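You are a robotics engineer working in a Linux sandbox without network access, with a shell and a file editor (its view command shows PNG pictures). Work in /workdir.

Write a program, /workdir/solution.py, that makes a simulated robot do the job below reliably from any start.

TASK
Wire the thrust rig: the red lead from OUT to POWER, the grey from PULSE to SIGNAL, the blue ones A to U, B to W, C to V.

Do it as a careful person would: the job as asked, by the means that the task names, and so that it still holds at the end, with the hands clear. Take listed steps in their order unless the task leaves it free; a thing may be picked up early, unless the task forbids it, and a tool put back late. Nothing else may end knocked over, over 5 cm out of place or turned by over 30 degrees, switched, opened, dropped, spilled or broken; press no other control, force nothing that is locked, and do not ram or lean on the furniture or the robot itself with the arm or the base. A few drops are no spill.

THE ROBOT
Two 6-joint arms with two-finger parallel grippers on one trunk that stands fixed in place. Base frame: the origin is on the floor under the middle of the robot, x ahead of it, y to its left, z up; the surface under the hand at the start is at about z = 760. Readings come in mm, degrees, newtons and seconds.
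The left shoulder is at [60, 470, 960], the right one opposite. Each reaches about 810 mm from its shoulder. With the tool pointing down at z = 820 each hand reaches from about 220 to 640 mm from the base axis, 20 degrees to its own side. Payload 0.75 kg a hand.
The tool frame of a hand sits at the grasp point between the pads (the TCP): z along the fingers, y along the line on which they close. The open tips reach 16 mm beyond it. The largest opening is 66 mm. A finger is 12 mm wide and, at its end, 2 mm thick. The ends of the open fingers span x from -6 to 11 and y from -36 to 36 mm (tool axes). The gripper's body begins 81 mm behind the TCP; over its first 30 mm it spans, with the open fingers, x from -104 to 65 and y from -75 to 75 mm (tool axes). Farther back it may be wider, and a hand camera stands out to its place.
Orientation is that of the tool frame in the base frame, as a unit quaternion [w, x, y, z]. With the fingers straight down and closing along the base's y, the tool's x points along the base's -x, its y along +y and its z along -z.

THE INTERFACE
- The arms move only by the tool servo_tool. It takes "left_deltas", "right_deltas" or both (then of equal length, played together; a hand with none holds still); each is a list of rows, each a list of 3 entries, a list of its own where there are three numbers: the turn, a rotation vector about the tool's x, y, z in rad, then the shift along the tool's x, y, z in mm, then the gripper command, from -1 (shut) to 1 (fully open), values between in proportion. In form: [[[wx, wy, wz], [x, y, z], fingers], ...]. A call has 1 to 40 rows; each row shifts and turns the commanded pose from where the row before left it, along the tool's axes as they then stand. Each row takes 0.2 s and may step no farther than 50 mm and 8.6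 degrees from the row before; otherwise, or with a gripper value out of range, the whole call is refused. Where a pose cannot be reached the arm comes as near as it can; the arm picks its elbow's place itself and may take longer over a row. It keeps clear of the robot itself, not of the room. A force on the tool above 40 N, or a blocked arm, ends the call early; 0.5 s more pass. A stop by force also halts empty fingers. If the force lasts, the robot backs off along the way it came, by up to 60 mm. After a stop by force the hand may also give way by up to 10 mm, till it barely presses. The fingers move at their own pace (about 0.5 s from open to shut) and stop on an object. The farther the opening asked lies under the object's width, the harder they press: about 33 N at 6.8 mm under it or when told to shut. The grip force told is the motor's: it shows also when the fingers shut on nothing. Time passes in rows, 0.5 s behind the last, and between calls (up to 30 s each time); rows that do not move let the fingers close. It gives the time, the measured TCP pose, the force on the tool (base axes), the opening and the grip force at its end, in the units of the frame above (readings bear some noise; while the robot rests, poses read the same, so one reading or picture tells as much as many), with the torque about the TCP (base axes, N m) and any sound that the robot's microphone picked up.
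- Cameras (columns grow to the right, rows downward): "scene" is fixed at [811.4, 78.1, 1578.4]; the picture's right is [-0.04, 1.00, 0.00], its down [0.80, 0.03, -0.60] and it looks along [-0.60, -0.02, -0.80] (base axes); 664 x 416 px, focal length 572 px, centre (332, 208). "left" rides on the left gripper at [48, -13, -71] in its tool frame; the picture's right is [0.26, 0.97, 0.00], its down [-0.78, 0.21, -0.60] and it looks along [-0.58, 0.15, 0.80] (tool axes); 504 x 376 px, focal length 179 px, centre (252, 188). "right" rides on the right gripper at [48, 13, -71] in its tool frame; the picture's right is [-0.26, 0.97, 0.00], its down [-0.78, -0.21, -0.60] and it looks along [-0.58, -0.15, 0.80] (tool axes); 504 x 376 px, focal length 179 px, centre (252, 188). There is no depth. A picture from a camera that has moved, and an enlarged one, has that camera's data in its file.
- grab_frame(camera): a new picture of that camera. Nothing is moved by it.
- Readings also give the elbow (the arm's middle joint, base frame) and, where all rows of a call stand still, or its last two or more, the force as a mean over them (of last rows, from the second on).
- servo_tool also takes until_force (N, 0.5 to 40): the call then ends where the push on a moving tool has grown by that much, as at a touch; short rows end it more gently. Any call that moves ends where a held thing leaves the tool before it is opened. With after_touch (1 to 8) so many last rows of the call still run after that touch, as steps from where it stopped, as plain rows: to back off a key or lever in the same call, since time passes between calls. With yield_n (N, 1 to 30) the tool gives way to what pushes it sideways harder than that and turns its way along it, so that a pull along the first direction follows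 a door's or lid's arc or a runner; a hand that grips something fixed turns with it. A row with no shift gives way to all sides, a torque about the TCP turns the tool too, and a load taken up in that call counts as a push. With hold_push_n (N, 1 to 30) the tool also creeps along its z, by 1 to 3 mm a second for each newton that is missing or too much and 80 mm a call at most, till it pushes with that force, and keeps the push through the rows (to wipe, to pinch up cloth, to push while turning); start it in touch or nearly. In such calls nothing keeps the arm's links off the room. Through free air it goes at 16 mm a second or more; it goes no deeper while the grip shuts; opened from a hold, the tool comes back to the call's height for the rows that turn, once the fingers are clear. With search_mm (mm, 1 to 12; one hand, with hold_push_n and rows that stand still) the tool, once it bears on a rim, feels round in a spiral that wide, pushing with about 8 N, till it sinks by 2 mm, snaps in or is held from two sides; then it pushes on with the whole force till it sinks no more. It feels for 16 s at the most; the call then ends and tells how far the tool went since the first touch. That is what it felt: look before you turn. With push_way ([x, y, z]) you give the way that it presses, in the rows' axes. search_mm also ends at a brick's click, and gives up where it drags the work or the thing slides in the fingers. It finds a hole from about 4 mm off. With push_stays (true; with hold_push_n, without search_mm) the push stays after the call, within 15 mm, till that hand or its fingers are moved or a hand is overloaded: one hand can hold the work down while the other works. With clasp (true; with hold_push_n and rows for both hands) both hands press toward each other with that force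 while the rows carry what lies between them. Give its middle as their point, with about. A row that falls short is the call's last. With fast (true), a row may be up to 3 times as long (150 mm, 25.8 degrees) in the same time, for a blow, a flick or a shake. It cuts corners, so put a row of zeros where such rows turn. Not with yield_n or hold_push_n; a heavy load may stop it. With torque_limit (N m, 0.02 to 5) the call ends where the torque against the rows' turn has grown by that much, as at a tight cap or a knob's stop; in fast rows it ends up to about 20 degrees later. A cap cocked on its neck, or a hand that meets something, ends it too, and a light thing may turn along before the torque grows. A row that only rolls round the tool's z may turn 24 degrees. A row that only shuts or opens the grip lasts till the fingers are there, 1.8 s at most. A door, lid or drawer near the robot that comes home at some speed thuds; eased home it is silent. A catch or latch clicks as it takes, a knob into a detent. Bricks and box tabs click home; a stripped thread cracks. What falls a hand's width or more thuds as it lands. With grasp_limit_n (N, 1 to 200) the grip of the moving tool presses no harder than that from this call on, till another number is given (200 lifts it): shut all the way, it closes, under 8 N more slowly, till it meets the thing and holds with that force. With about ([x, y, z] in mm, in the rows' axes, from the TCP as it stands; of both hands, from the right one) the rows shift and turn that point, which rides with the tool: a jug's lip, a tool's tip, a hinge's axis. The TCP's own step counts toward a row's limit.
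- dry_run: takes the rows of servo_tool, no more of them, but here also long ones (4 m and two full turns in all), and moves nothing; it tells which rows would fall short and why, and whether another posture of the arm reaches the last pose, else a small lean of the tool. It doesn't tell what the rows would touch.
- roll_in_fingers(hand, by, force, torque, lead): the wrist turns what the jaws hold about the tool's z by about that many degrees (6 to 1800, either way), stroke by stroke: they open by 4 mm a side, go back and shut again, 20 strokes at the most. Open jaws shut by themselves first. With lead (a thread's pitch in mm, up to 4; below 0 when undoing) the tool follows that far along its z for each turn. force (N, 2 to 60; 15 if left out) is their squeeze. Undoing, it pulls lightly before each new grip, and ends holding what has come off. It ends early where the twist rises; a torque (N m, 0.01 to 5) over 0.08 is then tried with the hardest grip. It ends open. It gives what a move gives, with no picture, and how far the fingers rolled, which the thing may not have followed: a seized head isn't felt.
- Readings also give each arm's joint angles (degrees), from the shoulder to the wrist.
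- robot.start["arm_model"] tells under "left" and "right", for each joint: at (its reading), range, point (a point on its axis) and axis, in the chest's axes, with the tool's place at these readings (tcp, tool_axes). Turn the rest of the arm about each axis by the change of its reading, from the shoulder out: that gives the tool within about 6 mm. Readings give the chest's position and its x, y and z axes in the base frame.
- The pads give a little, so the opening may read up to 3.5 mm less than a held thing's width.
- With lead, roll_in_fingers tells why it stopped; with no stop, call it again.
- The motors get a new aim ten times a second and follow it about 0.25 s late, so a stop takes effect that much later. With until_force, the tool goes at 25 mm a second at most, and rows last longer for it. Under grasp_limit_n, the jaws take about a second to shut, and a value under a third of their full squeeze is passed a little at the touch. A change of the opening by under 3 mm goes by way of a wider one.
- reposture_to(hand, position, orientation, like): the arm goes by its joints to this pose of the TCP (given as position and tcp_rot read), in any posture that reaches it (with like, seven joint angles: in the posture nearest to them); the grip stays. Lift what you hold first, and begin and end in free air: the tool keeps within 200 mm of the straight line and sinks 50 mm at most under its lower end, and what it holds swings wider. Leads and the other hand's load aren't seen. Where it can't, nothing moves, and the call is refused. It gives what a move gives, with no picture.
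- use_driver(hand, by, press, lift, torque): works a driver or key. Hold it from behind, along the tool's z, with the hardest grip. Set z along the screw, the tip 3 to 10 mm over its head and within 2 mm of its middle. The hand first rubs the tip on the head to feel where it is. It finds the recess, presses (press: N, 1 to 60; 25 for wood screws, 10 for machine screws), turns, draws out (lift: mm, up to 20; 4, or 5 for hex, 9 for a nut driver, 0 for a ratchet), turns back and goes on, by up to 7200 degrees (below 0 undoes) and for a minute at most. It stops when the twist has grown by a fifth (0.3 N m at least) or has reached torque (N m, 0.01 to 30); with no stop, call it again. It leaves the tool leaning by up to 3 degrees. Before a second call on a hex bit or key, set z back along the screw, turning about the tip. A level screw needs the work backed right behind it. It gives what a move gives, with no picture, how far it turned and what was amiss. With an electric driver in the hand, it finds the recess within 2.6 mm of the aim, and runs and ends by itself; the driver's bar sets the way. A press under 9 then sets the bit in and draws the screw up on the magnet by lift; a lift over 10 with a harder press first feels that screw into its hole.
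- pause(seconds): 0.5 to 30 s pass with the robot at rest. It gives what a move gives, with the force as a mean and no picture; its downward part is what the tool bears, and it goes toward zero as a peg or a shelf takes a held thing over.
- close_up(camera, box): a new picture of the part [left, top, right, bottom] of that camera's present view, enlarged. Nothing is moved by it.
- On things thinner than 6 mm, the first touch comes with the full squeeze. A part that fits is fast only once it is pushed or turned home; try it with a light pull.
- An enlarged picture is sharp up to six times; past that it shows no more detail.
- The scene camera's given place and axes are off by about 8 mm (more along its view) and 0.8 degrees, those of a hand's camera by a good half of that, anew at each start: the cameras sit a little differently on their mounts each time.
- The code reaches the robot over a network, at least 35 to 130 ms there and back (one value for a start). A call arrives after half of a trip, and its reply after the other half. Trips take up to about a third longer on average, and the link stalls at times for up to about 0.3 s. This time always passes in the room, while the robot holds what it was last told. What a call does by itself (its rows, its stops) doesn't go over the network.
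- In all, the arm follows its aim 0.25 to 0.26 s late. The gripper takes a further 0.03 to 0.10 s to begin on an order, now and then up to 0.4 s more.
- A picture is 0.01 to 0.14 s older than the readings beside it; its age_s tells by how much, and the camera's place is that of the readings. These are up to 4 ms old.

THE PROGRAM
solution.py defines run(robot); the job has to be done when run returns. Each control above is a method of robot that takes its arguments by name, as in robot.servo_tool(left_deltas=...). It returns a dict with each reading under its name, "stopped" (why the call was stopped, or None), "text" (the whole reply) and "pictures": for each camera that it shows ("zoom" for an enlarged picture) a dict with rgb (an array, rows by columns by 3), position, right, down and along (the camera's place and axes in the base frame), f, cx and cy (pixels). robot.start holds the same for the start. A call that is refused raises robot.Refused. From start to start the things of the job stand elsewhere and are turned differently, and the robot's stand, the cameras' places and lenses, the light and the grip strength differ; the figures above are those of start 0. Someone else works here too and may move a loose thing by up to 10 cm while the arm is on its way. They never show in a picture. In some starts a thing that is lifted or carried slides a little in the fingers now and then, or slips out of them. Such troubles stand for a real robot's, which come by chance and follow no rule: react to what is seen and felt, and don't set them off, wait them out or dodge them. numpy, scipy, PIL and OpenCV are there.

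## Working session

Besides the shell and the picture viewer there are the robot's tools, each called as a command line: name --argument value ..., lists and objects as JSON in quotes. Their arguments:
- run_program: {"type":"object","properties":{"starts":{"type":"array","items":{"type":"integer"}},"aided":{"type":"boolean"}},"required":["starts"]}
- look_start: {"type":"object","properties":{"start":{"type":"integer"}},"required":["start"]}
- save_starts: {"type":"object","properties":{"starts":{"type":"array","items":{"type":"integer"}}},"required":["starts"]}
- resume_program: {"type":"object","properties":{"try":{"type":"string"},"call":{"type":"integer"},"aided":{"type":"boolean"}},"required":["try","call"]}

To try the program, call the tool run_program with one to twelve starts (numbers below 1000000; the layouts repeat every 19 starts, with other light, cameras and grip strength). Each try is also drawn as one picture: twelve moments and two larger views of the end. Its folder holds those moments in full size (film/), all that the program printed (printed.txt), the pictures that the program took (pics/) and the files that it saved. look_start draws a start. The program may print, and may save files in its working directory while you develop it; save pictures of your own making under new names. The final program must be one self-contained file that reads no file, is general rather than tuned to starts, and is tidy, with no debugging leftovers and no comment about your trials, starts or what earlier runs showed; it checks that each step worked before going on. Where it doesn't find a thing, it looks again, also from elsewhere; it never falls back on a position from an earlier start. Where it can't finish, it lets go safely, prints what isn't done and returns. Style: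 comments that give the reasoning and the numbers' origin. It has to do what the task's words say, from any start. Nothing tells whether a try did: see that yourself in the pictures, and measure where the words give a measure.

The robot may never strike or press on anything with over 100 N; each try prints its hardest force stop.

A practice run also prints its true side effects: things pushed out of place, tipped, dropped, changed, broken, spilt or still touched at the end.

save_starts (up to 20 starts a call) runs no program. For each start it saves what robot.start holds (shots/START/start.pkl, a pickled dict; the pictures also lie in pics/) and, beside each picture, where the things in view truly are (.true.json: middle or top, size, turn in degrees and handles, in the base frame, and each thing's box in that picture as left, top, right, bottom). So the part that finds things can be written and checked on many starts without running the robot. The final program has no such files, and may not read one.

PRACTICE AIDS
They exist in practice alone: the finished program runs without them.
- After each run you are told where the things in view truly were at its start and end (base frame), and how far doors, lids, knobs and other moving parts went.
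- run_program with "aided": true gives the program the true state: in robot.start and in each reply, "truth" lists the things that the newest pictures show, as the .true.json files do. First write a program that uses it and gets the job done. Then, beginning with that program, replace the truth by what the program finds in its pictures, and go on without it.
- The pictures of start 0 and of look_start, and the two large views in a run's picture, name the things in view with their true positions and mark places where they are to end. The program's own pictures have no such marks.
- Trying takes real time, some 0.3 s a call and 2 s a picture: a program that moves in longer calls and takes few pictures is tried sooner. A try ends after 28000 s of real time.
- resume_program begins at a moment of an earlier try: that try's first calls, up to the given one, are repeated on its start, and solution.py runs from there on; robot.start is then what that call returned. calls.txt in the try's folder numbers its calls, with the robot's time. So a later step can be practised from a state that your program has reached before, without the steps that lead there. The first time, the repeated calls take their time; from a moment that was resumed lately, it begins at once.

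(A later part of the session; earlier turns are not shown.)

run_program --starts '[232,235,236,237,238,239,244,246,259,260,261,268]'

```text
start 232: the program ran to its end; ended at 1098 s after 817 calls; force stops 0; side effects: none; picture: runs/033_start232/film.png
truly, at the start (base frame, mm): red rig lead middle [419.0, 160.0, 764.0]; red rig plug middle [432.0, 265.0, 766.0], turned 91.0 degrees; red rig plug middle [466.0, 243.0, 766.0], turned 38.0 degrees; grey rig lead middle [377.0, 73.0, 762.0]; grey rig plug middle [357.0, 177.0, 766.0], turned 73.0 degrees; grey rig plug middle [397.0, 177.0, 766.0], turned 89.0 degrees; blue rig lead middle [430.0, -101.0, 762.0]; blue rig plug middle [426.0, 7.0, 766.0], turned 67.0 degrees; blue rig plug middle [462.0, -11.0, 766.0], turned 40.0 degrees; blue rig lead middle [436.0, -217.0, 762.0]; blue rig plug middle [367.0, -136.0, 766.0], turned 142.0 degrees; blue rig plug middle [406.0, -131.0, 766.0], turned 58.0 degrees; blue rig lead middle [418.0, -340.0, 762.0]; blue rig plug middle [383.0, -240.0, 766.0], turned 82.0 degrees; blue rig plug middle [422.0, -234.0, 766.0], turned 92.0 degrees; sponge middle [675.0, -75.0, 769.0]
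truly, at the end (base frame, mm): red rig lead middle [421.0, 95.0, 781.0]; red rig plug middle [511.0, 185.0, 796.0], turned -148.0 degrees; red rig plug middle [511.0, 24.0, 797.0], turned -95.0 degrees; grey rig lead middle [413.0, 39.0, 780.0]; grey rig plug middle [514.0, 95.0, 796.0], turned -91.0 degrees; grey rig plug middle [514.0, -18.0, 796.0], turned -90.0 degrees; blue rig lead middle [419.0, -145.0, 778.0]; blue rig plug middle [512.0, -60.0, 796.0], turned 91.0 degrees; blue rig plug middle [513.0, -211.0, 796.0], turned 120.0 degrees; blue rig lead middle [418.0, -218.0, 779.0]; blue rig plug middle [513.0, -144.0, 796.0], turned 107.0 degrees; blue rig plug middle [512.0, -255.0, 796.0], turned 149.0 degrees; blue rig lead middle [424.0, -200.0, 780.0]; blue rig plug middle [513.0, -102.0, 796.0], turned 94.0 degrees; blue rig plug middle [513.0, -299.0, 796.0], turned -76.0 degrees; motor arm middle [433.0, -604.0, 754.0], turned 2.0 degrees
truly, parts that move: transmitter bind button slides from 0 (shut) to 2 (open) mm: -0 at the start, -0 to -0 on the way, -0 at the end; yaw stick turns from -26 (shut) to 26 (open) degrees: 0 at the start, 0 to 0 on the way, 0 at the end; fourth motor turns from 0 (shut) to 360 (open) degrees: 0 at the start, 0 to 0 on the way, 0 at the end
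All five leads are wired.

start 235: the program ran to its end; ended at 1132 s after 839 calls; force stops 0; side effects: none; picture: runs/033_start235/film.png
truly, at the start (base frame, mm): red rig lead middle [440.0, 114.0, 762.0]; red rig plug middle [389.0, 199.0, 766.0], turned 133.0 degrees; red rig plug middle [423.0, 220.0, 766.0], turned 113.0 degrees; grey rig lead middle [273.0, 118.0, 762.0]; grey rig plug middle [309.0, 219.0, 766.0], turned -56.0 degrees; grey rig plug middle [343.0, 198.0, 766.0], turned -20.0 degrees; blue rig lead middle [363.0, -65.0, 763.0]; blue rig plug middle [357.0, 39.0, 766.0], turned 112.0 degrees; blue rig plug middle [389.0, 15.0, 766.0], turned 20.0 degrees; blue rig lead middle [360.0, -152.0, 763.0]; blue rig plug middle [306.0, -59.0, 766.0], turned 106.0 degrees; blue rig plug middle [345.0, -55.0, 766.0], turned 91.0 degrees; blue rig lead middle [310.0, -284.0, 762.0]; blue rig plug middle [307.0, -178.0, 766.0], turned 64.0 degrees; blue rig plug middle [346.0, -185.0, 766.0], turned 69.0 degrees; fourth propeller nut middle [605.0, 378.0, 869.0], turned -90.0 degrees
truly, at the end (base frame, mm): red rig lead middle [370.0, 162.0, 779.0]; red rig plug middle [462.0, 235.0, 796.0], turned -178.0 degrees; red rig plug middle [461.0, 74.0, 796.0], turned -168.0 degrees; grey rig lead middle [364.0, 89.0, 779.0]; grey rig plug middle [464.0, 145.0, 796.0], turned -137.0 degrees; grey rig plug middle [464.0, 32.0, 796.0], turned -89.0 degrees; blue rig lead middle [373.0, -100.0, 778.0]; blue rig plug middle [462.0, -10.0, 796.0], turned 91.0 degrees; blue rig plug middle [463.0, -161.0, 796.0], turned 155.0 degrees; blue rig lead middle [365.0, -162.0, 779.0]; blue rig plug middle [463.0, -94.0, 796.0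], turned 158.0 degrees; blue rig plug middle [462.0, -205.0, 796.0], turned -172.0 degrees; blue rig lead middle [374.0, -150.0, 780.0]; blue rig plug middle [462.0, -52.0, 796.0], turned 94.0 degrees; blue rig plug middle [462.0, -249.0, 796.0], turned 169.0 degrees; motor arm middle [383.0, -554.0, 754.0], turned 2.0 degrees
truly, parts that move: transmitter bind button slides from 0 (shut) to 2 (open) mm: -0 at the start, -0 to -0 on the way, -0 at the end; fourth motor turns from 0 (shut) to 360 (open) degrees: 0 at the start, 0 to 0 on the way, 0 at the end
All five leads are wired.

start 236: the program ran to its end; ended at 1068 s after 776 calls; force stops 0; side effects: none; picture: runs/033_start236/film.png
truly, at the start (base frame, mm): red rig lead middle [443.0, 115.0, 762.0]; red rig plug middle [393.0, 199.0, 766.0], turned 141.0 degrees; red rig plug middle [427.0, 221.0, 766.0], turned 115.0 degrees; grey rig lead middle [343.0, 194.0, 762.0]; grey rig plug middle [324.0, 298.0, 766.0], turned 74.0 degrees; grey rig plug middle [364.0, 298.0, 766.0], turned 101.0 degrees; blue rig lead middle [412.0, -117.0, 768.0]; blue rig plug middle [391.0, -49.0, 766.0], turned 28.0 degrees; blue rig plug middle [429.0, -37.0, 766.0], turned -46.0 degrees; blue rig lead middle [398.0, -252.0, 762.0]; blue rig plug middle [400.0, -146.0, 766.0], turned 89.0 degrees; blue rig plug middle [439.0, -155.0, 766.0], turned 72.0 degrees; blue rig lead middle [389.0, -320.0, 763.0]; blue rig plug middle [284.0, -279.0, 766.0], turned 165.0 degrees; blue rig plug middle [368.0, -206.0, 767.0], turned -66.0 degrees; sponge middle [625.0, -25.0, 769.0]
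truly, at the end (base frame, mm): red rig lead middle [370.0, 162.0, 778.0]; red rig plug middle [461.0, 235.0, 796.0], turned -87.0 degrees; red rig plug middle [462.0, 74.0, 796.0], turned -143.0 degrees; grey rig lead middle [364.0, 89.0, 779.0]; grey rig plug middle [464.0, 145.0, 796.0], turned 156.0 degrees; grey rig plug middle [464.0, 32.0, 796.0], turned -91.0 degrees; blue rig lead middle [380.0, -81.0, 790.0]; blue rig plug middle [463.0, -10.0, 796.0], turned 92.0 degrees; blue rig plug middle [463.0, -161.0, 796.0], turned 85.0 degrees; blue rig lead middle [363.0, -150.0, 779.0]; blue rig plug middle [463.0, -94.0, 796.0], turned 36.0 degrees; blue rig plug middle [462.0, -205.0, 796.0], turned -156.0 degrees; blue rig lead middle [374.0, -149.0, 779.0]; blue rig plug middle [463.0, -52.0, 796.0], turned 90.0 degrees; blue rig plug middle [462.0, -249.0, 796.0], turned 107.0 degrees; motor arm middle [383.0, -554.0, 754.0], turned 2.0 degrees
truly, parts that move: fourth motor turns from 0 (shut) to 360 (open) degrees: 0 at the start, 0 to 0 on the way, 0 at the end; transmitter bind button slides from 0 (shut) to 2 (open) mm: -0 at the start, -0 to -0 on the way, -0 at the end
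All five leads are wired.

start 237: the program ran to its end; ended at 1154 s after 802 calls; force stops 0; side effects: none; picture: runs/033_start237/film.png
truly, at the start (base frame, mm): red rig lead middle [441.0, 85.0, 762.0]; red rig plug middle [388.0, 168.0, 766.0], turned 143.0 degrees; red rig plug middle [421.0, 190.0, 766.0], turned 118.0 degrees; grey rig lead middle [295.0, 105.0, 762.0]; grey rig plug middle [304.0, 211.0, 766.0], turned 56.0 degrees; grey rig plug middle [343.0, 200.0, 766.0], turned 84.0 degrees; blue rig lead middle [406.0, -37.0, 762.0]; blue rig plug middle [362.0, 59.0, 766.0], turned 88.0 degrees; blue rig plug middle [401.0, 68.0, 766.0], turned 116.0 degrees; blue rig lead middle [402.0, -259.0, 762.0]; blue rig plug middle [390.0, -154.0, 766.0], turned 70.0 degrees; blue rig plug middle [430.0, -157.0, 766.0], turned 98.0 degrees; blue rig lead middle [294.0, -312.0, 762.0]; blue rig plug middle [323.0, -210.0, 766.0], turned 32.0 degrees; blue rig plug middle [359.0, -229.0, 766.0], turned 47.0 degrees; sponge middle [625.0, -25.0, 769.0]
truly, at the end (base frame, mm): red rig lead middle [369.0, 161.0, 778.0]; red rig plug middle [461.0, 235.0, 796.0], turned -90.0 degrees; red rig plug middle [461.0, 74.0, 796.0], turned -99.0 degrees; grey rig lead middle [363.0, 89.0, 779.0]; grey rig plug middle [464.0, 145.0, 796.0], turned -138.0 degrees; grey rig plug middle [464.0, 32.0, 796.0], turned -91.0 degrees; blue rig lead middle [367.0, -84.0, 778.0]; blue rig plug middle [462.0, -10.0, 796.0], turned 89.0 degrees; blue rig plug middle [463.0, -161.0, 796.0], turned -149.0 degrees; blue rig lead middle [362.0, -149.0, 779.0]; blue rig plug middle [462.0, -94.0, 796.0], turned -6.0 degrees; blue rig plug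 middle [462.0, -205.0, 796.0], turned 53.0 degrees; blue rig lead middle [375.0, -150.0, 780.0]; blue rig plug middle [463.0, -52.0, 796.0], turned 90.0 degrees; blue rig plug middle [463.0, -249.0, 796.0], turned -94.0 degrees; motor arm middle [383.0, -554.0, 754.0], turned 2.0 degrees
truly, parts that move: fourth motor turns from 0 (shut) to 360 (open) degrees: 0 at the start, 0 to 0 on the way, 0 at the end; transmitter bind button slides from 0 (shut) to 2 (open) mm: -0 at the start, -0 to -0 on the way, -0 at the end
All five leads are wired.

start 238: the program ran to its end; ended at 1154 s after 878 calls; force stops 0; side effects: none; picture: runs/033_start238/film.png
truly, at the start (base frame, mm): red rig lead middle [332.0, 237.0, 762.0]; red rig plug middle [335.0, 341.0, 766.0], turned 79.0 degrees; red rig plug middle [374.0, 332.0, 766.0], turned -23.0 degrees; grey rig lead middle [343.0, 313.0, 768.0]; grey rig plug middle [270.0, 389.0, 766.0], turned 154.0 degrees; grey rig plug middle [307.0, 405.0, 766.0], turned -7.0 degrees; blue rig lead middle [347.0, 35.0, 762.0]; blue rig plug middle [337.0, 140.0, 766.0], turned 67.0 degrees; blue rig plug middle [377.0, 136.0, 766.0], turned 99.0 degrees; blue rig lead middle [300.0, -114.0, 762.0]; blue rig plug middle [259.0, -17.0, 766.0], turned 87.0 degrees; blue rig plug middle [298.0, -9.0, 766.0], turned 113.0 degrees; blue rig lead middle [293.0, -183.0, 763.0]; blue rig plug middle [251.0, -86.0, 766.0], turned 32.0 degrees; blue rig plug middle [290.0, -77.0, 766.0], turned -54.0 degrees; transmitter bind button middle [624.0, 157.0, 802.0], slid to -0.0 (shut 0.0, open 2.0)
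truly, at the end (base frame, mm): red rig lead middle [318.0, 207.0, 777.0]; red rig plug middle [412.0, 285.0, 796.0], turned -101.0 degrees; red rig plug middle [411.0, 125.0, 795.0], turned 68.0 degrees; grey rig lead middle [316.0, 127.0, 780.0]; grey rig plug middle [414.0, 195.0, 796.0], turned -159.0 degrees; grey rig plug middle [413.0, 82.0, 796.0], turned -51.0 degrees; blue rig lead middle [317.0, -35.0, 778.0]; blue rig plug middle [413.0, 40.0, 796.0], turned 8.0 degrees; blue rig plug middle [413.0, -111.0, 796.0], turned 142.0 degrees; blue rig lead middle [324.0, -100.0, 780.0]; blue rig plug middle [413.0, -2.0, 796.0], turned 87.0 degrees; blue rig plug middle [413.0, -199.0, 796.0], turned 168.0 degrees; blue rig lead middle [313.0, -100.0, 780.0]; blue rig plug middle [413.0, -44.0, 796.0], turned 37.0 degrees; blue rig plug middle [413.0, -155.0, 796.0], turned -161.0 degrees; motor arm middle [333.0, -504.0, 754.0], turned 2.0 degrees
truly, parts that move: transmitter bind button slides from 0 (shut) to 2 (open) mm: -0 at the start, -0 to -0 on the way, -0 at the end; fourth motor turns from 0 (shut) to 360 (open) degrees: 0 at the start, 0 to 0 on the way, 0 at the end
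All five leads are wired.

start 239: the program ran to its end; ended at 1252 s after 899 calls; force stops 0; side effects: none; picture: runs/033_start239/film.png
truly, at the start (base frame, mm): red rig lead middle [440.0, 274.0, 762.0]; red rig plug middle [407.0, 369.0, 766.0], turned -92.0 degrees; red rig plug middle [442.0, 380.0, 766.0], turned 91.0 degrees; grey rig lead middle [369.0, 254.0, 762.0]; grey rig plug middle [323.0, 358.0, 766.0], turned 102.0 degrees; grey rig plug middle [371.0, 354.0, 766.0], turned -161.0 degrees; blue rig lead middle [386.0, 50.0, 762.0]; blue rig plug middle [324.0, 135.0, 766.0], turned 98.0 degrees; blue rig plug middle [360.0, 152.0, 766.0], turned 130.0 degrees; blue rig lead middle [312.0, -79.0, 762.0]; blue rig plug middle [321.0, 26.0, 766.0], turned 58.0 degrees; blue rig plug middle [359.0, 16.0, 766.0], turned 87.0 degrees; blue rig lead middle [347.0, -170.0, 763.0]; blue rig plug middle [324.0, -68.0, 767.0], turned -88.0 degrees; blue rig plug middle [364.0, -66.0, 766.0], turned 121.0 degrees; fourth propeller nut middle [605.0, 478.0, 869.0], turned -90.0 degrees
truly, at the end (base frame, mm): red rig lead middle [369.0, 254.0, 778.0]; red rig plug middle [461.0, 335.0, 795.0], turned -20.0 degrees; red rig plug middle [461.0, 174.0, 797.0], turned 176.0 degrees; grey rig lead middle [362.0, 189.0, 779.0]; grey rig plug middle [463.0, 245.0, 796.0], turned -115.0 degrees; grey rig plug middle [463.0, 132.0, 796.0], turned 119.0 degrees; blue rig lead middle [366.0, 14.0, 779.0]; blue rig plug middle [462.0, 90.0, 796.0], turned -149.0 degrees; blue rig plug middle [463.0, -61.0, 796.0], turned 93.0 degrees; blue rig lead middle [374.0, -49.0, 780.0]; blue rig plug middle [462.0, 48.0, 796.0], turned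 91.0 degrees; blue rig plug middle [463.0, -149.0, 796.0], turned 36.0 degrees; blue rig lead middle [363.0, -50.0, 779.0]; blue rig plug middle [463.0, -105.0, 796.0], turned 163.0 degrees; motor arm middle [383.0, -454.0, 754.0], turned 2.0 degrees; motor arm middle [387.0, -513.0, 754.0], turned -3.0 degrees
truly, parts that move: transmitter bind button slides from 0 (shut) to 2 (open) mm: -0 at the start, -0 to -0 on the way, -0 at the end; fourth motor turns from 0 (shut) to 360 (open) degrees: 0 at the start, 0 to 0 on the way, 0 at the end
All five leads are wired.

start 244: the program ran to its end; ended at 1097 s after 824 calls; force stops 0; side effects: none; picture: runs/033_start244/film.png
truly, at the start (base frame, mm): red rig lead middle [398.0, 153.0, 762.0]; red rig plug middle [400.0, 257.0, 766.0], turned 97.0 degrees; red rig plug middle [439.0, 248.0, 766.0], turned 66.0 degrees; grey rig lead middle [330.0, 133.0, 762.0]; grey rig plug middle [317.0, 239.0, 766.0], turned 83.0 degrees; grey rig plug middle [357.0, 237.0, 766.0], turned 90.0 degrees; blue rig lead middle [377.0, -41.0, 762.0]; blue rig plug middle [349.0, 62.0, 766.0], turned 109.0 degrees; blue rig plug middle [389.0, 62.0, 766.0], turned 92.0 degrees; blue rig lead middle [450.0, -235.0, 762.0]; blue rig plug middle [390.0, -149.0, 766.0], turned 112.0 degrees; blue rig plug middle [426.0, -131.0, 766.0], turned 118.0 degrees; blue rig lead middle [331.0, -109.0, 762.0]; blue rig plug middle [306.0, -7.0, 766.0], turned 77.0 degrees; blue rig plug middle [346.0, -5.0, 766.0], turned 74.0 degrees; fourth propeller nut middle [605.0, 428.0, 869.0], turned -90.0 degrees
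truly, at the end (base frame, mm): red rig lead middle [369.0, 205.0, 780.0]; red rig plug middle [461.0, 285.0, 796.0], turned 172.0 degrees; red rig plug middle [461.0, 124.0, 796.0], turned -147.0 degrees; grey rig lead middle [363.0, 140.0, 779.0]; grey rig plug middle [464.0, 195.0, 796.0], turned -110.0 degrees; grey rig plug middle [464.0, 82.0, 796.0], turned 143.0 degrees; blue rig lead middle [367.0, -40.0, 779.0]; blue rig plug middle [463.0, 40.0, 796.0], turned -91.0 degrees; blue rig plug middle [463.0, -111.0, 796.0], turned 90.0 degrees; blue rig lead middle [363.0, -98.0, 780.0]; blue rig plug middle [463.0, -44.0, 796.0], turned 91.0 degrees; blue rig plug middle [462.0, -155.0, 796.0], turned -167.0 degrees; blue rig lead middle [374.0, -100.0, 781.0]; blue rig plug middle [463.0, -2.0, 796.0], turned 89.0 degrees; blue rig plug middle [462.0, -199.0, 796.0], turned 141.0 degrees; motor arm middle [383.0, -504.0, 754.0], turned 2.0 degrees
truly, parts that move: red arming switch turns from -22 (shut) to 22 (open) degrees: -22 at the start, -22 to -22 on the way, -22 at the end; transmitter bind button slides from 0 (shut) to 2 (open) mm: -0 at the start, -0 to -0 on the way, -0 at the end
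All five leads are wired.

start 246: the program ran to its end; ended at 1518 s after 1223 calls; force stops 0; side effects: none; picture: runs/033_start246/film.png
truly, at the start (base frame, mm): red rig lead middle [426.0, 240.0, 762.0]; red rig plug middle [406.0, 343.0, 766.0], turned 109.0 degrees; red rig plug middle [446.0, 343.0, 766.0], turned 78.0 degrees; grey rig lead middle [319.0, 184.0, 762.0]; grey rig plug middle [305.0, 290.0, 766.0], turned 72.0 degrees; grey rig plug middle [345.0, 287.0, 766.0], turned 99.0 degrees; blue rig lead middle [430.0, -110.0, 762.0]; blue rig plug middle [379.0, -17.0, 766.0], turned 93.0 degrees; blue rig plug middle [417.0, -5.0, 766.0], turned 120.0 degrees; blue rig lead middle [375.0, -283.0, 762.0]; blue rig plug middle [396.0, -179.0, 766.0], turned 52.0 degrees; blue rig plug middle [433.0, -195.0, 766.0], turned 73.0 degrees; blue rig lead middle [331.0, -218.0, 762.0]; blue rig plug middle [313.0, -114.0, 766.0], turned 73.0 degrees; blue rig plug middle [353.0, -115.0, 766.0], turned 97.0 degrees; transmitter bind button middle [674.0, 107.0, 802.0], slid to -0.0 (shut 0.0, open 2.0)
truly, at the end (base frame, mm): red rig lead middle [369.0, 156.0, 778.0]; red rig plug middle [462.0, 235.0, 796.0], turned -129.0 degrees; red rig plug middle [462.0, 74.0, 796.0], turned -50.0 degrees; grey rig lead middle [379.0, 79.0, 781.0]; grey rig plug middle [463.0, 32.0, 796.0], turned -88.0 degrees; grey rig plug middle [464.0, 145.0, 796.0], turned -94.0 degrees; blue rig lead middle [367.0, -86.0, 779.0]; blue rig plug middle [462.0, -10.0, 796.0], turned 91.0 degrees; blue rig plug middle [463.0, -161.0, 796.0], turned 116.0 degrees; blue rig lead middle [363.0, -149.0, 780.0]; blue rig plug middle [462.0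, -94.0, 796.0], turned -138.0 degrees; blue rig plug middle [462.0, -205.0, 796.0], turned 146.0 degrees; blue rig lead middle [374.0, -149.0, 781.0]; blue rig plug middle [463.0, -52.0, 796.0], turned 91.0 degrees; blue rig plug middle [463.0, -249.0, 796.0], turned 117.0 degrees; motor arm middle [383.0, -554.0, 754.0], turned 2.0 degrees
truly, parts that move: transmitter bind button slides from 0 (shut) to 2 (open) mm: -0 at the start, -0 to -0 on the way, -0 at the end; fourth motor turns from 0 (shut) to 360 (open) degrees: 0 at the start, 0 to 0 on the way, 0 at the end
All five leads are wired.

start 259: the program ran to its end; ended at 1132 s after 807 calls; force stops 0; side effects: none; picture: runs/033_start259/film.png
truly, at the start (base frame, mm): red rig lead middle [367.0, 163.0, 762.0]; red rig plug middle [390.0, 265.0, 766.0], turned 86.0 degrees; red rig plug middle [426.0, 249.0, 766.0], turned 54.0 degrees; grey rig lead middle [246.0, 69.0, 762.0]; grey rig plug middle [249.0, 175.0, 766.0], turned 61.0 degrees; grey rig plug middle [289.0, 166.0, 766.0], turned 89.0 degrees; blue rig lead middle [314.0, -167.0, 762.0]; blue rig plug middle [350.0, -68.0, 766.0], turned 44.0 degrees; blue rig plug middle [384.0, -88.0, 766.0], turned 72.0 degrees; blue rig lead middle [387.0, -327.0, 762.0]; blue rig plug middle [346.0, -230.0, 766.0], turned 99.0 degrees; blue rig plug middle [385.0, -221.0, 766.0], turned 106.0 degrees; blue rig lead middle [304.0, -301.0, 762.0]; blue rig plug middle [256.0, -207.0, 766.0], turned 91.0 degrees; blue rig plug middle [295.0, -196.0, 766.0], turned 118.0 degrees; transmitter bind button middle [624.0, 7.0, 802.0], slid to -0.0 (shut 0.0, open 2.0)
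truly, at the end (base frame, mm): red rig lead middle [319.0, 54.0, 778.0]; red rig plug middle [412.0, 135.0, 796.0], turned -53.0 degrees; red rig plug middle [412.0, -26.0, 796.0], turned -94.0 degrees; grey rig lead middle [313.0, -12.0, 780.0]; grey rig plug middle [413.0, 45.0, 796.0], turned 140.0 degrees; grey rig plug middle [414.0, -68.0, 796.0], turned -91.0 degrees; blue rig lead middle [317.0, -186.0, 778.0]; blue rig plug middle [413.0, -110.0, 796.0], turned -132.0 degrees; blue rig plug middle [413.0, -261.0, 796.0], turned 146.0 degrees; blue rig lead middle [313.0, -249.0, 780.0]; blue rig plug middle [413.0, -194.0, 796.0], turned 138.0 degrees; blue rig plug middle [412.0, -305.0, 796.0], turned -144.0 degrees; blue rig lead middle [324.0, -249.0, 780.0]; blue rig plug middle [413.0, -152.0, 796.0], turned 72.0 degrees; blue rig plug middle [413.0, -349.0, 796.0], turned 7.0 degrees; yellow fuse middle [291.0, 652.0, 776.0], turned -85.0 degrees
truly, parts that move: transmitter bind button slides from 0 (shut) to 2 (open) mm: -0 at the start, -0 to -0 on the way, -0 at the end; fourth motor turns from 0 (shut) to 360 (open) degrees: 0 at the start, 0 to 0 on the way, 0 at the end
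All five leads are wired.

start 260: the program ran to its end; ended at 1264 s after 920 calls; force stops 0; side effects: none; picture: runs/033_start260/film.png
truly, at the start (base frame, mm): red rig lead middle [410.0, 222.0, 763.0]; red rig plug middle [409.0, 292.0, 766.0], turned 122.0 degrees; red rig plug middle [443.0, 313.0, 766.0], turned 68.0 degrees; grey rig lead middle [308.0, 81.0, 762.0]; grey rig plug middle [262.0, 174.0, 766.0], turned 112.0 degrees; grey rig plug middle [300.0, 189.0, 766.0], turned 114.0 degrees; blue rig lead middle [386.0, -80.0, 762.0]; blue rig plug middle [337.0, 12.0, 766.0], turned 113.0 degrees; blue rig plug middle [375.0, 26.0, 766.0], turned 112.0 degrees; blue rig lead middle [324.0, -203.0, 767.0]; blue rig plug middle [273.0, -110.0, 766.0], turned 113.0 degrees; blue rig plug middle [312.0, -105.0, 766.0], turned 27.0 degrees; blue rig lead middle [269.0, -283.0, 762.0]; blue rig plug middle [287.0, -179.0, 766.0], turned 57.0 degrees; blue rig plug middle [325.0, -193.0, 766.0], turned 14.0 degrees; transmitter bind button middle [624.0, 57.0, 802.0], slid to -0.0 (shut 0.0, open 2.0)
truly, at the end (base frame, mm): red rig lead middle [390.0, 129.0, 783.0]; red rig plug middle [411.0, 24.0, 796.0], turned 95.0 degrees; red rig plug middle [412.0, 185.0, 796.0], turned -145.0 degrees; grey rig lead middle [314.0, 44.0, 778.0]; grey rig plug middle [414.0, 95.0, 796.0], turned -163.0 degrees; grey rig plug middle [414.0, -18.0, 796.0], turned -90.0 degrees; blue rig lead middle [317.0, -133.0, 779.0]; blue rig plug middle [413.0, -60.0, 796.0], turned 98.0 degrees; blue rig plug middle [412.0, -211.0, 796.0], turned 132.0 degrees; blue rig lead middle [315.0, -211.0, 782.0]; blue rig plug middle [412.0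, -144.0, 796.0], turned -110.0 degrees; blue rig plug middle [413.0, -255.0, 796.0], turned 130.0 degrees; blue rig lead middle [324.0, -200.0, 781.0]; blue rig plug middle [412.0, -102.0, 796.0], turned -107.0 degrees; blue rig plug middle [413.0, -299.0, 796.0], turned 151.0 degrees; motor arm middle [333.0, -604.0, 754.0], turned 2.0 degrees
truly, parts that move: transmitter bind button slides from 0 (shut) to 2 (open) mm: -0 at the start, -0 to -0 on the way, -0 at the end; fourth motor turns from 0 (shut) to 360 (open) degrees: 0 at the start, 0 to 0 on the way, 0 at the end
All five leads are wired.

start 261: the program ran to its end; ended at 1372 s after 1018 calls; force stops 0; side effects: none; picture: runs/033_start261/film.png
truly, at the start (base frame, mm): red rig lead middle [542.0, 258.0, 811.0]; red rig plug middle [498.0, 307.0, 766.0], turned 86.0 degrees; red rig plug middle [535.0, 322.0, 766.0], turned 155.0 degrees; grey rig lead middle [421.0, 173.0, 762.0]; grey rig plug middle [356.0, 257.0, 766.0], turned 102.0 degrees; grey rig plug middle [392.0, 275.0, 766.0], turned 129.0 degrees; blue rig lead middle [448.0, -101.0, 762.0]; blue rig plug middle [389.0, -26.0, 766.0], turned 162.0 degrees; blue rig plug middle [425.0, -9.0, 766.0], turned 75.0 degrees; blue rig lead middle [474.0, -254.0, 762.0]; blue rig plug middle [444.0, -152.0, 766.0], turned 74.0 degrees; blue rig plug middle [484.0, -149.0, 766.0], turned 134.0 degrees; blue rig lead middle [343.0, -237.0, 762.0]; blue rig plug middle [367.0, -134.0, 766.0], turned 35.0 degrees; blue rig plug middle [404.0, -151.0, 766.0], turned 56.0 degrees; fourth propeller nut middle [655.0, 378.0, 869.0], turned -90.0 degrees
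truly, at the end (base frame, mm): red rig lead middle [479.0, 171.0, 821.0]; red rig plug middle [511.0, 235.0, 796.0], turned -123.0 degrees; red rig plug middle [512.0, 74.0, 796.0], turned -93.0 degrees; grey rig lead middle [413.0, 89.0, 779.0]; grey rig plug middle [514.0, 145.0, 796.0], turned -137.0 degrees; grey rig plug middle [514.0, 32.0, 796.0], turned -91.0 degrees; blue rig lead middle [422.0, -82.0, 780.0]; blue rig plug middle [512.0, -10.0, 796.0], turned 91.0 degrees; blue rig plug middle [512.0, -161.0, 796.0], turned 119.0 degrees; blue rig lead middle [413.0, -148.0, 779.0]; blue rig plug middle [512.0, -94.0, 796.0], turned 93.0 degrees; blue rig plug middle [512.0, -205.0, 796.0], turned 160.0 degrees; blue rig lead middle [425.0, -150.0, 778.0]; blue rig plug middle [512.0, -52.0, 796.0], turned 89.0 degrees; blue rig plug middle [513.0, -249.0, 796.0], turned 90.0 degrees; motor arm middle [433.0, -554.0, 754.0], turned 2.0 degrees
truly, parts that move: transmitter bind button slides from 0 (shut) to 2 (open) mm: -0 at the start, -0 to -0 on the way, -0 at the end; fourth motor turns from 0 (shut) to 360 (open) degrees: 0 at the start, 0 to 0 on the way, 0 at the end
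All five leads are wired.

start 268: the program ran to its end; ended at 1172 s after 850 calls; force stops 0; side effects: none; picture: runs/033_start268/film.png
truly, at the start (base frame, mm): red rig lead middle [440.0, 233.0, 762.0]; red rig plug middle [449.0, 323.0, 766.0], turned 109.0 degrees; grey rig lead middle [291.0, 156.0, 762.0]; grey rig plug middle [308.0, 262.0, 766.0], turned 34.0 degrees; grey rig plug middle [345.0, 248.0, 766.0], turned 63.0 degrees; blue rig lead middle [340.0, -88.0, 762.0]; blue rig plug middle [319.0, 15.0, 766.0], turned 76.0 degrees; blue rig plug middle [359.0, 15.0, 766.0], turned 103.0 degrees; blue rig lead middle [419.0, -248.0, 762.0]; blue rig plug middle [402.0, -144.0, 766.0], turned 73.0 degrees; blue rig plug middle [442.0, -145.0, 766.0], turned 101.0 degrees; blue rig lead middle [319.0, -154.0, 763.0]; blue rig plug middle [306.0, -49.0, 766.0], turned 16.0 degrees; blue rig plug middle [346.0, -52.0, 766.0], turned -70.0 degrees; sponge middle [625.0, -25.0, 769.0]
truly, at the end (base frame, mm): red rig lead middle [376.0, 168.0, 778.0]; red rig plug middle [462.0, 235.0, 796.0], turned -144.0 degrees; red rig plug middle [462.0, 74.0, 796.0], turned -90.0 degrees; grey rig lead middle [364.0, 89.0, 778.0]; grey rig plug middle [464.0, 145.0, 796.0], turned 132.0 degrees; grey rig plug middle [464.0, 32.0, 796.0], turned -89.0 degrees; blue rig lead middle [367.0, -85.0, 779.0]; blue rig plug middle [463.0, -10.0, 796.0], turned 91.0 degrees; blue rig plug middle [463.0, -161.0, 796.0], turned 94.0 degrees; blue rig lead middle [363.0, -150.0, 779.0]; blue rig plug middle [463.0, -94.0, 796.0], turned 108.0 degrees; blue rig plug middle [463.0, -205.0, 796.0], turned 174.0 degrees; blue rig lead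 middle [374.0, -150.0, 780.0]; blue rig plug middle [463.0, -52.0, 796.0], turned 90.0 degrees; blue rig plug middle [463.0, -249.0, 796.0], turned 122.0 degrees; motor arm middle [383.0, -554.0, 754.0], turned 2.0 degrees
truly, parts that move: fourth motor turns from 0 (shut) to 360 (open) degrees: 0 at the start, 0 to 0 on the way, 0 at the end; transmitter bind button slides from 0 (shut) to 2 (open) mm: -0 at the start, -0 to -0 on the way, -0 at the end
All five leads are wired.
```

```bash
cd /workdir; python3 lg.py '033*' | grep -v '^$' | sed 's/([-0-9,]*)//g' | cut -c1-1100; grep SURVEY runs/033_start239/log.txt | tail -1 | cut -c200-430
```

```text
033_start232 82:tow-B 118:tow-C 154:tow-A 190:lay-PULSE 227:tow-OUT 263:OUT+ 313:POWER+ 364:SIGNALc1+ 414:PULSE {437 REGRIP PULSE}+ 471:A+ 522:Uc1+ 573:B+ 625:W+ 677:tow-C 713:C+ 765:V+ END 1098s real 2345 
033_start235 82:lay-PULSE 119:tow-B 155:lay-C 192:tow-A 228:tow-OUT <237 the fingers closed to 0.0 mm, which is not o> 262:tow-OUTc2 298:OUT+ 348:POWER+ 398:SIGNAL+ 449:PULSEc1+ 500:A+ 550:U+ 599:B+ 651:W+ 701:tow-C 737:C+ 787:V+ END 1132s real 2325 
033_start236 82:lay-PULSE 119:tow-OUT 155:lay-Bc1 192:tow-C 228:OUT+ 279:POWER+ 331:SIGNAL+ 382:PULSEc3+ 432:Uc3+ 483:A+ 536:B+ 586:W+ 637:tow-C 673:C+ 724:V+ END 1068s real 2150 
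033_start237 82:lay-PULSE 119:tow-C 155:tow-B 191:tow-A 227:tow-OUTc1 263:POWER+ 313:OUT+ 364:SIGNAL+ 416:PULSE+ 465:A+ 516:U+ 566:B+ 616:W+ 666:tow-C 702:C+ 751:V+ END 1154s real 2353 
033_start238 82:lay-B 119:tow-C 155:tow-B 191:tow-A 227:lay-PULSE 264:tow-OUT 300:OUT+ 350:POWER+ {401 PUSH POWER -0.31 left 14} 440:SIGNAL+ 489:HARD-PULSE5/3/4 489:PULSEc5+ 539:A+ 589:U+ 640:B+ 690:W+ 740:tow-C 776:C+ 826:V+ END 1154s real 2439 
033_start239 82:lay-PULSE 119:lay-C 156:tow-B 192:tow-A 228:tow-OUTc1 264:OUT+ 316:POWER+ 366:SIGNAL+try1 428:PULSEc2+ 478:U+ 529:A+ 579:B <590 the fingers closed to 0.0 mm, which is not a> 615:Bc2+ 666:W+ 715:tow-C 751:C {774 REGRIP C}+ {808 PUSH W -2.63 right 0} 847:V+ END 1252s real 2623 
033_start244 82:tow-B 118:tow-C 154:lay-PULSE 191:tow-A 227:POWERc2+ 278:OUT+ 328:SIGNAL+ 378:PULSEc1 {401 REGRIP PULSE}+ 435:A+ 486:Uc1 {511 REGRIP U}+ {545 PUSH U -2.82 right 7} 584:B+ 636:W+ 686:tow-C 722:C+ 773:V+ END 1097s real 2283 
033_start246 82:lay-PULSE 119:tow-C 155:tow-B 191:tow-Ac1 227:tow-OUT 263:OUT+ 314:POWER+ <365 a grey plug unseen> <390 no loose lead for PULSE and SIGNAL is to be >* 440:tow-PULSE <476 a grey plug unseen> <501 no loose lead for PULSE and SIGNAL is to be >*** 601:PULSE+ <651 a grey plug unseen> <676 unclear SIGNAL> {701 FETCH SIGNAL [-93.78 347.07 -25.51] 3.35} <736 a grey plug unseen> <761 unclear SIGNAL> {786 FETCH SIGNAL [-66.83 311.08 -28.98] 3.40} 821:SIGNAL+ 871:A+ 924:U {949 REGRIP U}+ 983:B+ 1035:W+ 1085:tow-C 1121:C+ 1173:V+ END 1518s real 3140 
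033_start259 82:lay-PULSE 119:tow-C 155:lay-B 192:tow-A 228:tow-OUT 264:OUT+ 314:POWER+ 366:SIGNAL+ 417:PULSEc1+ 468:A+ 519:U+ 570:B+ 619:W+ 671:tow-C 707:C+ 757:V+ END 1132s real 2392 
033_start260 82:lay-C 119:tow-B 155:tow-A 191:lay-PULSE 228:tow-OUT 264:tow-OUT 300:HARD-OUTinf/2/7 338:POWER+ 390:OUT+ 441:SIGNAL+ 490:PULSE+ 541:A+ 590:U+ 641:B+ 692:W+ 744:tow-C 780:Cc1+ 830:V+ {880 PUSH V -2.78 right 0} END 1264s real 2585 
033_start261 82:lay-PULSE 119:tow-B 155:tow-C 191:tow-A 227:HARD-POWERinf/10/inf <236 row 10 (left hand): the held thing left the > 264:HARD-POWERinf/inf/inf <264 the plug for POWER cannot be got at> 289:HARD-POWERinf/inf/inf <289 the plug for POWER cannot be got at> 314:HARD-POWERinf/inf/inf <314 the plug for POWER cannot be got at> 339:HARD-POWERinf/inf/inf <339 the plug for POWER cannot be got at> 364:HARD-OUT41/18/inf 402:tow-OUT 438:POWER+ 490:OUT+ 540:SIGNAL+ 590:HARD-PULSE11/4/3 625:HARD-PULSE4/5/3 625:PULSEc4+ 676:A+ 727:Uc1+ 777:B+ 826:W+ 877:tow-C 913:C+ 966:V+ END 1372s real 2913 
033_start268 82:lay-PULSE 119:lay-B 156:tow-C 192:tow-A 228:tow-OUT 264:OUT+ 314:POWER+ 364:SIGNAL+ 416:PULSEc2+ 466:A+ 518:U+ 570:B+ 620:W+ 672:tow-C 708:C+ {758 PUSH U -2.62 right 7} 797:V+ END 1172s real 2443 
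 L314/22) bB(-12,-41,36.7|0 s0.62 L314/21) bC(-12,-83,37.2|0 s0.74 L314/34) bU(-13,-150,37.0|0 s0.77 L314/22) bV(-13,-194,37.0|0 s0.71 L314/34) bW(-13,-237,35.9|0 s0.72 L314/21)
```

```bash
cd /workdir; ls; wc -l src/*.py; ls runs | tail -30
```

```text
bak
build.py
ca.py
cache
chk.py
cl.py
cs.py
ed.py
en.py
ev.py
exp
fl.py
fm.py
fs.py
gp.py
hf.py
hk.py
hk2.py
ins.py
ist.py
jam.py
lg.py
lg.sh
lib.py
lo.py
lr.sh
mkres.py
mont.py
ms.py
nf.py
nm.py
nv.py
old
pc.py
pics
pl.py
raw.py
rg.py
rp.py
runs
sc.py
seatcmp.py
sh.py
shots
sn.py
solution.py
src
st.py
start0
sv.py
tl.py
v
viz.py
vv.py
wo.py
zo.py
    36 src/05_dbg.py
    72 src/10_head.py
   325 src/20_arm.py
   203 src/30_rig.py
   217 src/40_plug.py
    78 src/50_room.py
   310 src/60_survey.py
   254 src/70_plan.py
   245 src/75_order.py
   166 src/78_insert.py
   447 src/80_job.py
  2353 total
032_start233
032_start234
032_start240
032_start241
032_start242
032_start243
032_start245
032_start249
033_start232
033_start235
033_start236
033_start237
033_start238
033_start239
033_start244
033_start246
033_start259
033_start260
033_start261
033_start268
n017_start27
n017_start28
n017_start29
n017_start30
n017_start31
n017_start32
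n017_start33
n017_start34
n017_start35
n017_start36
```

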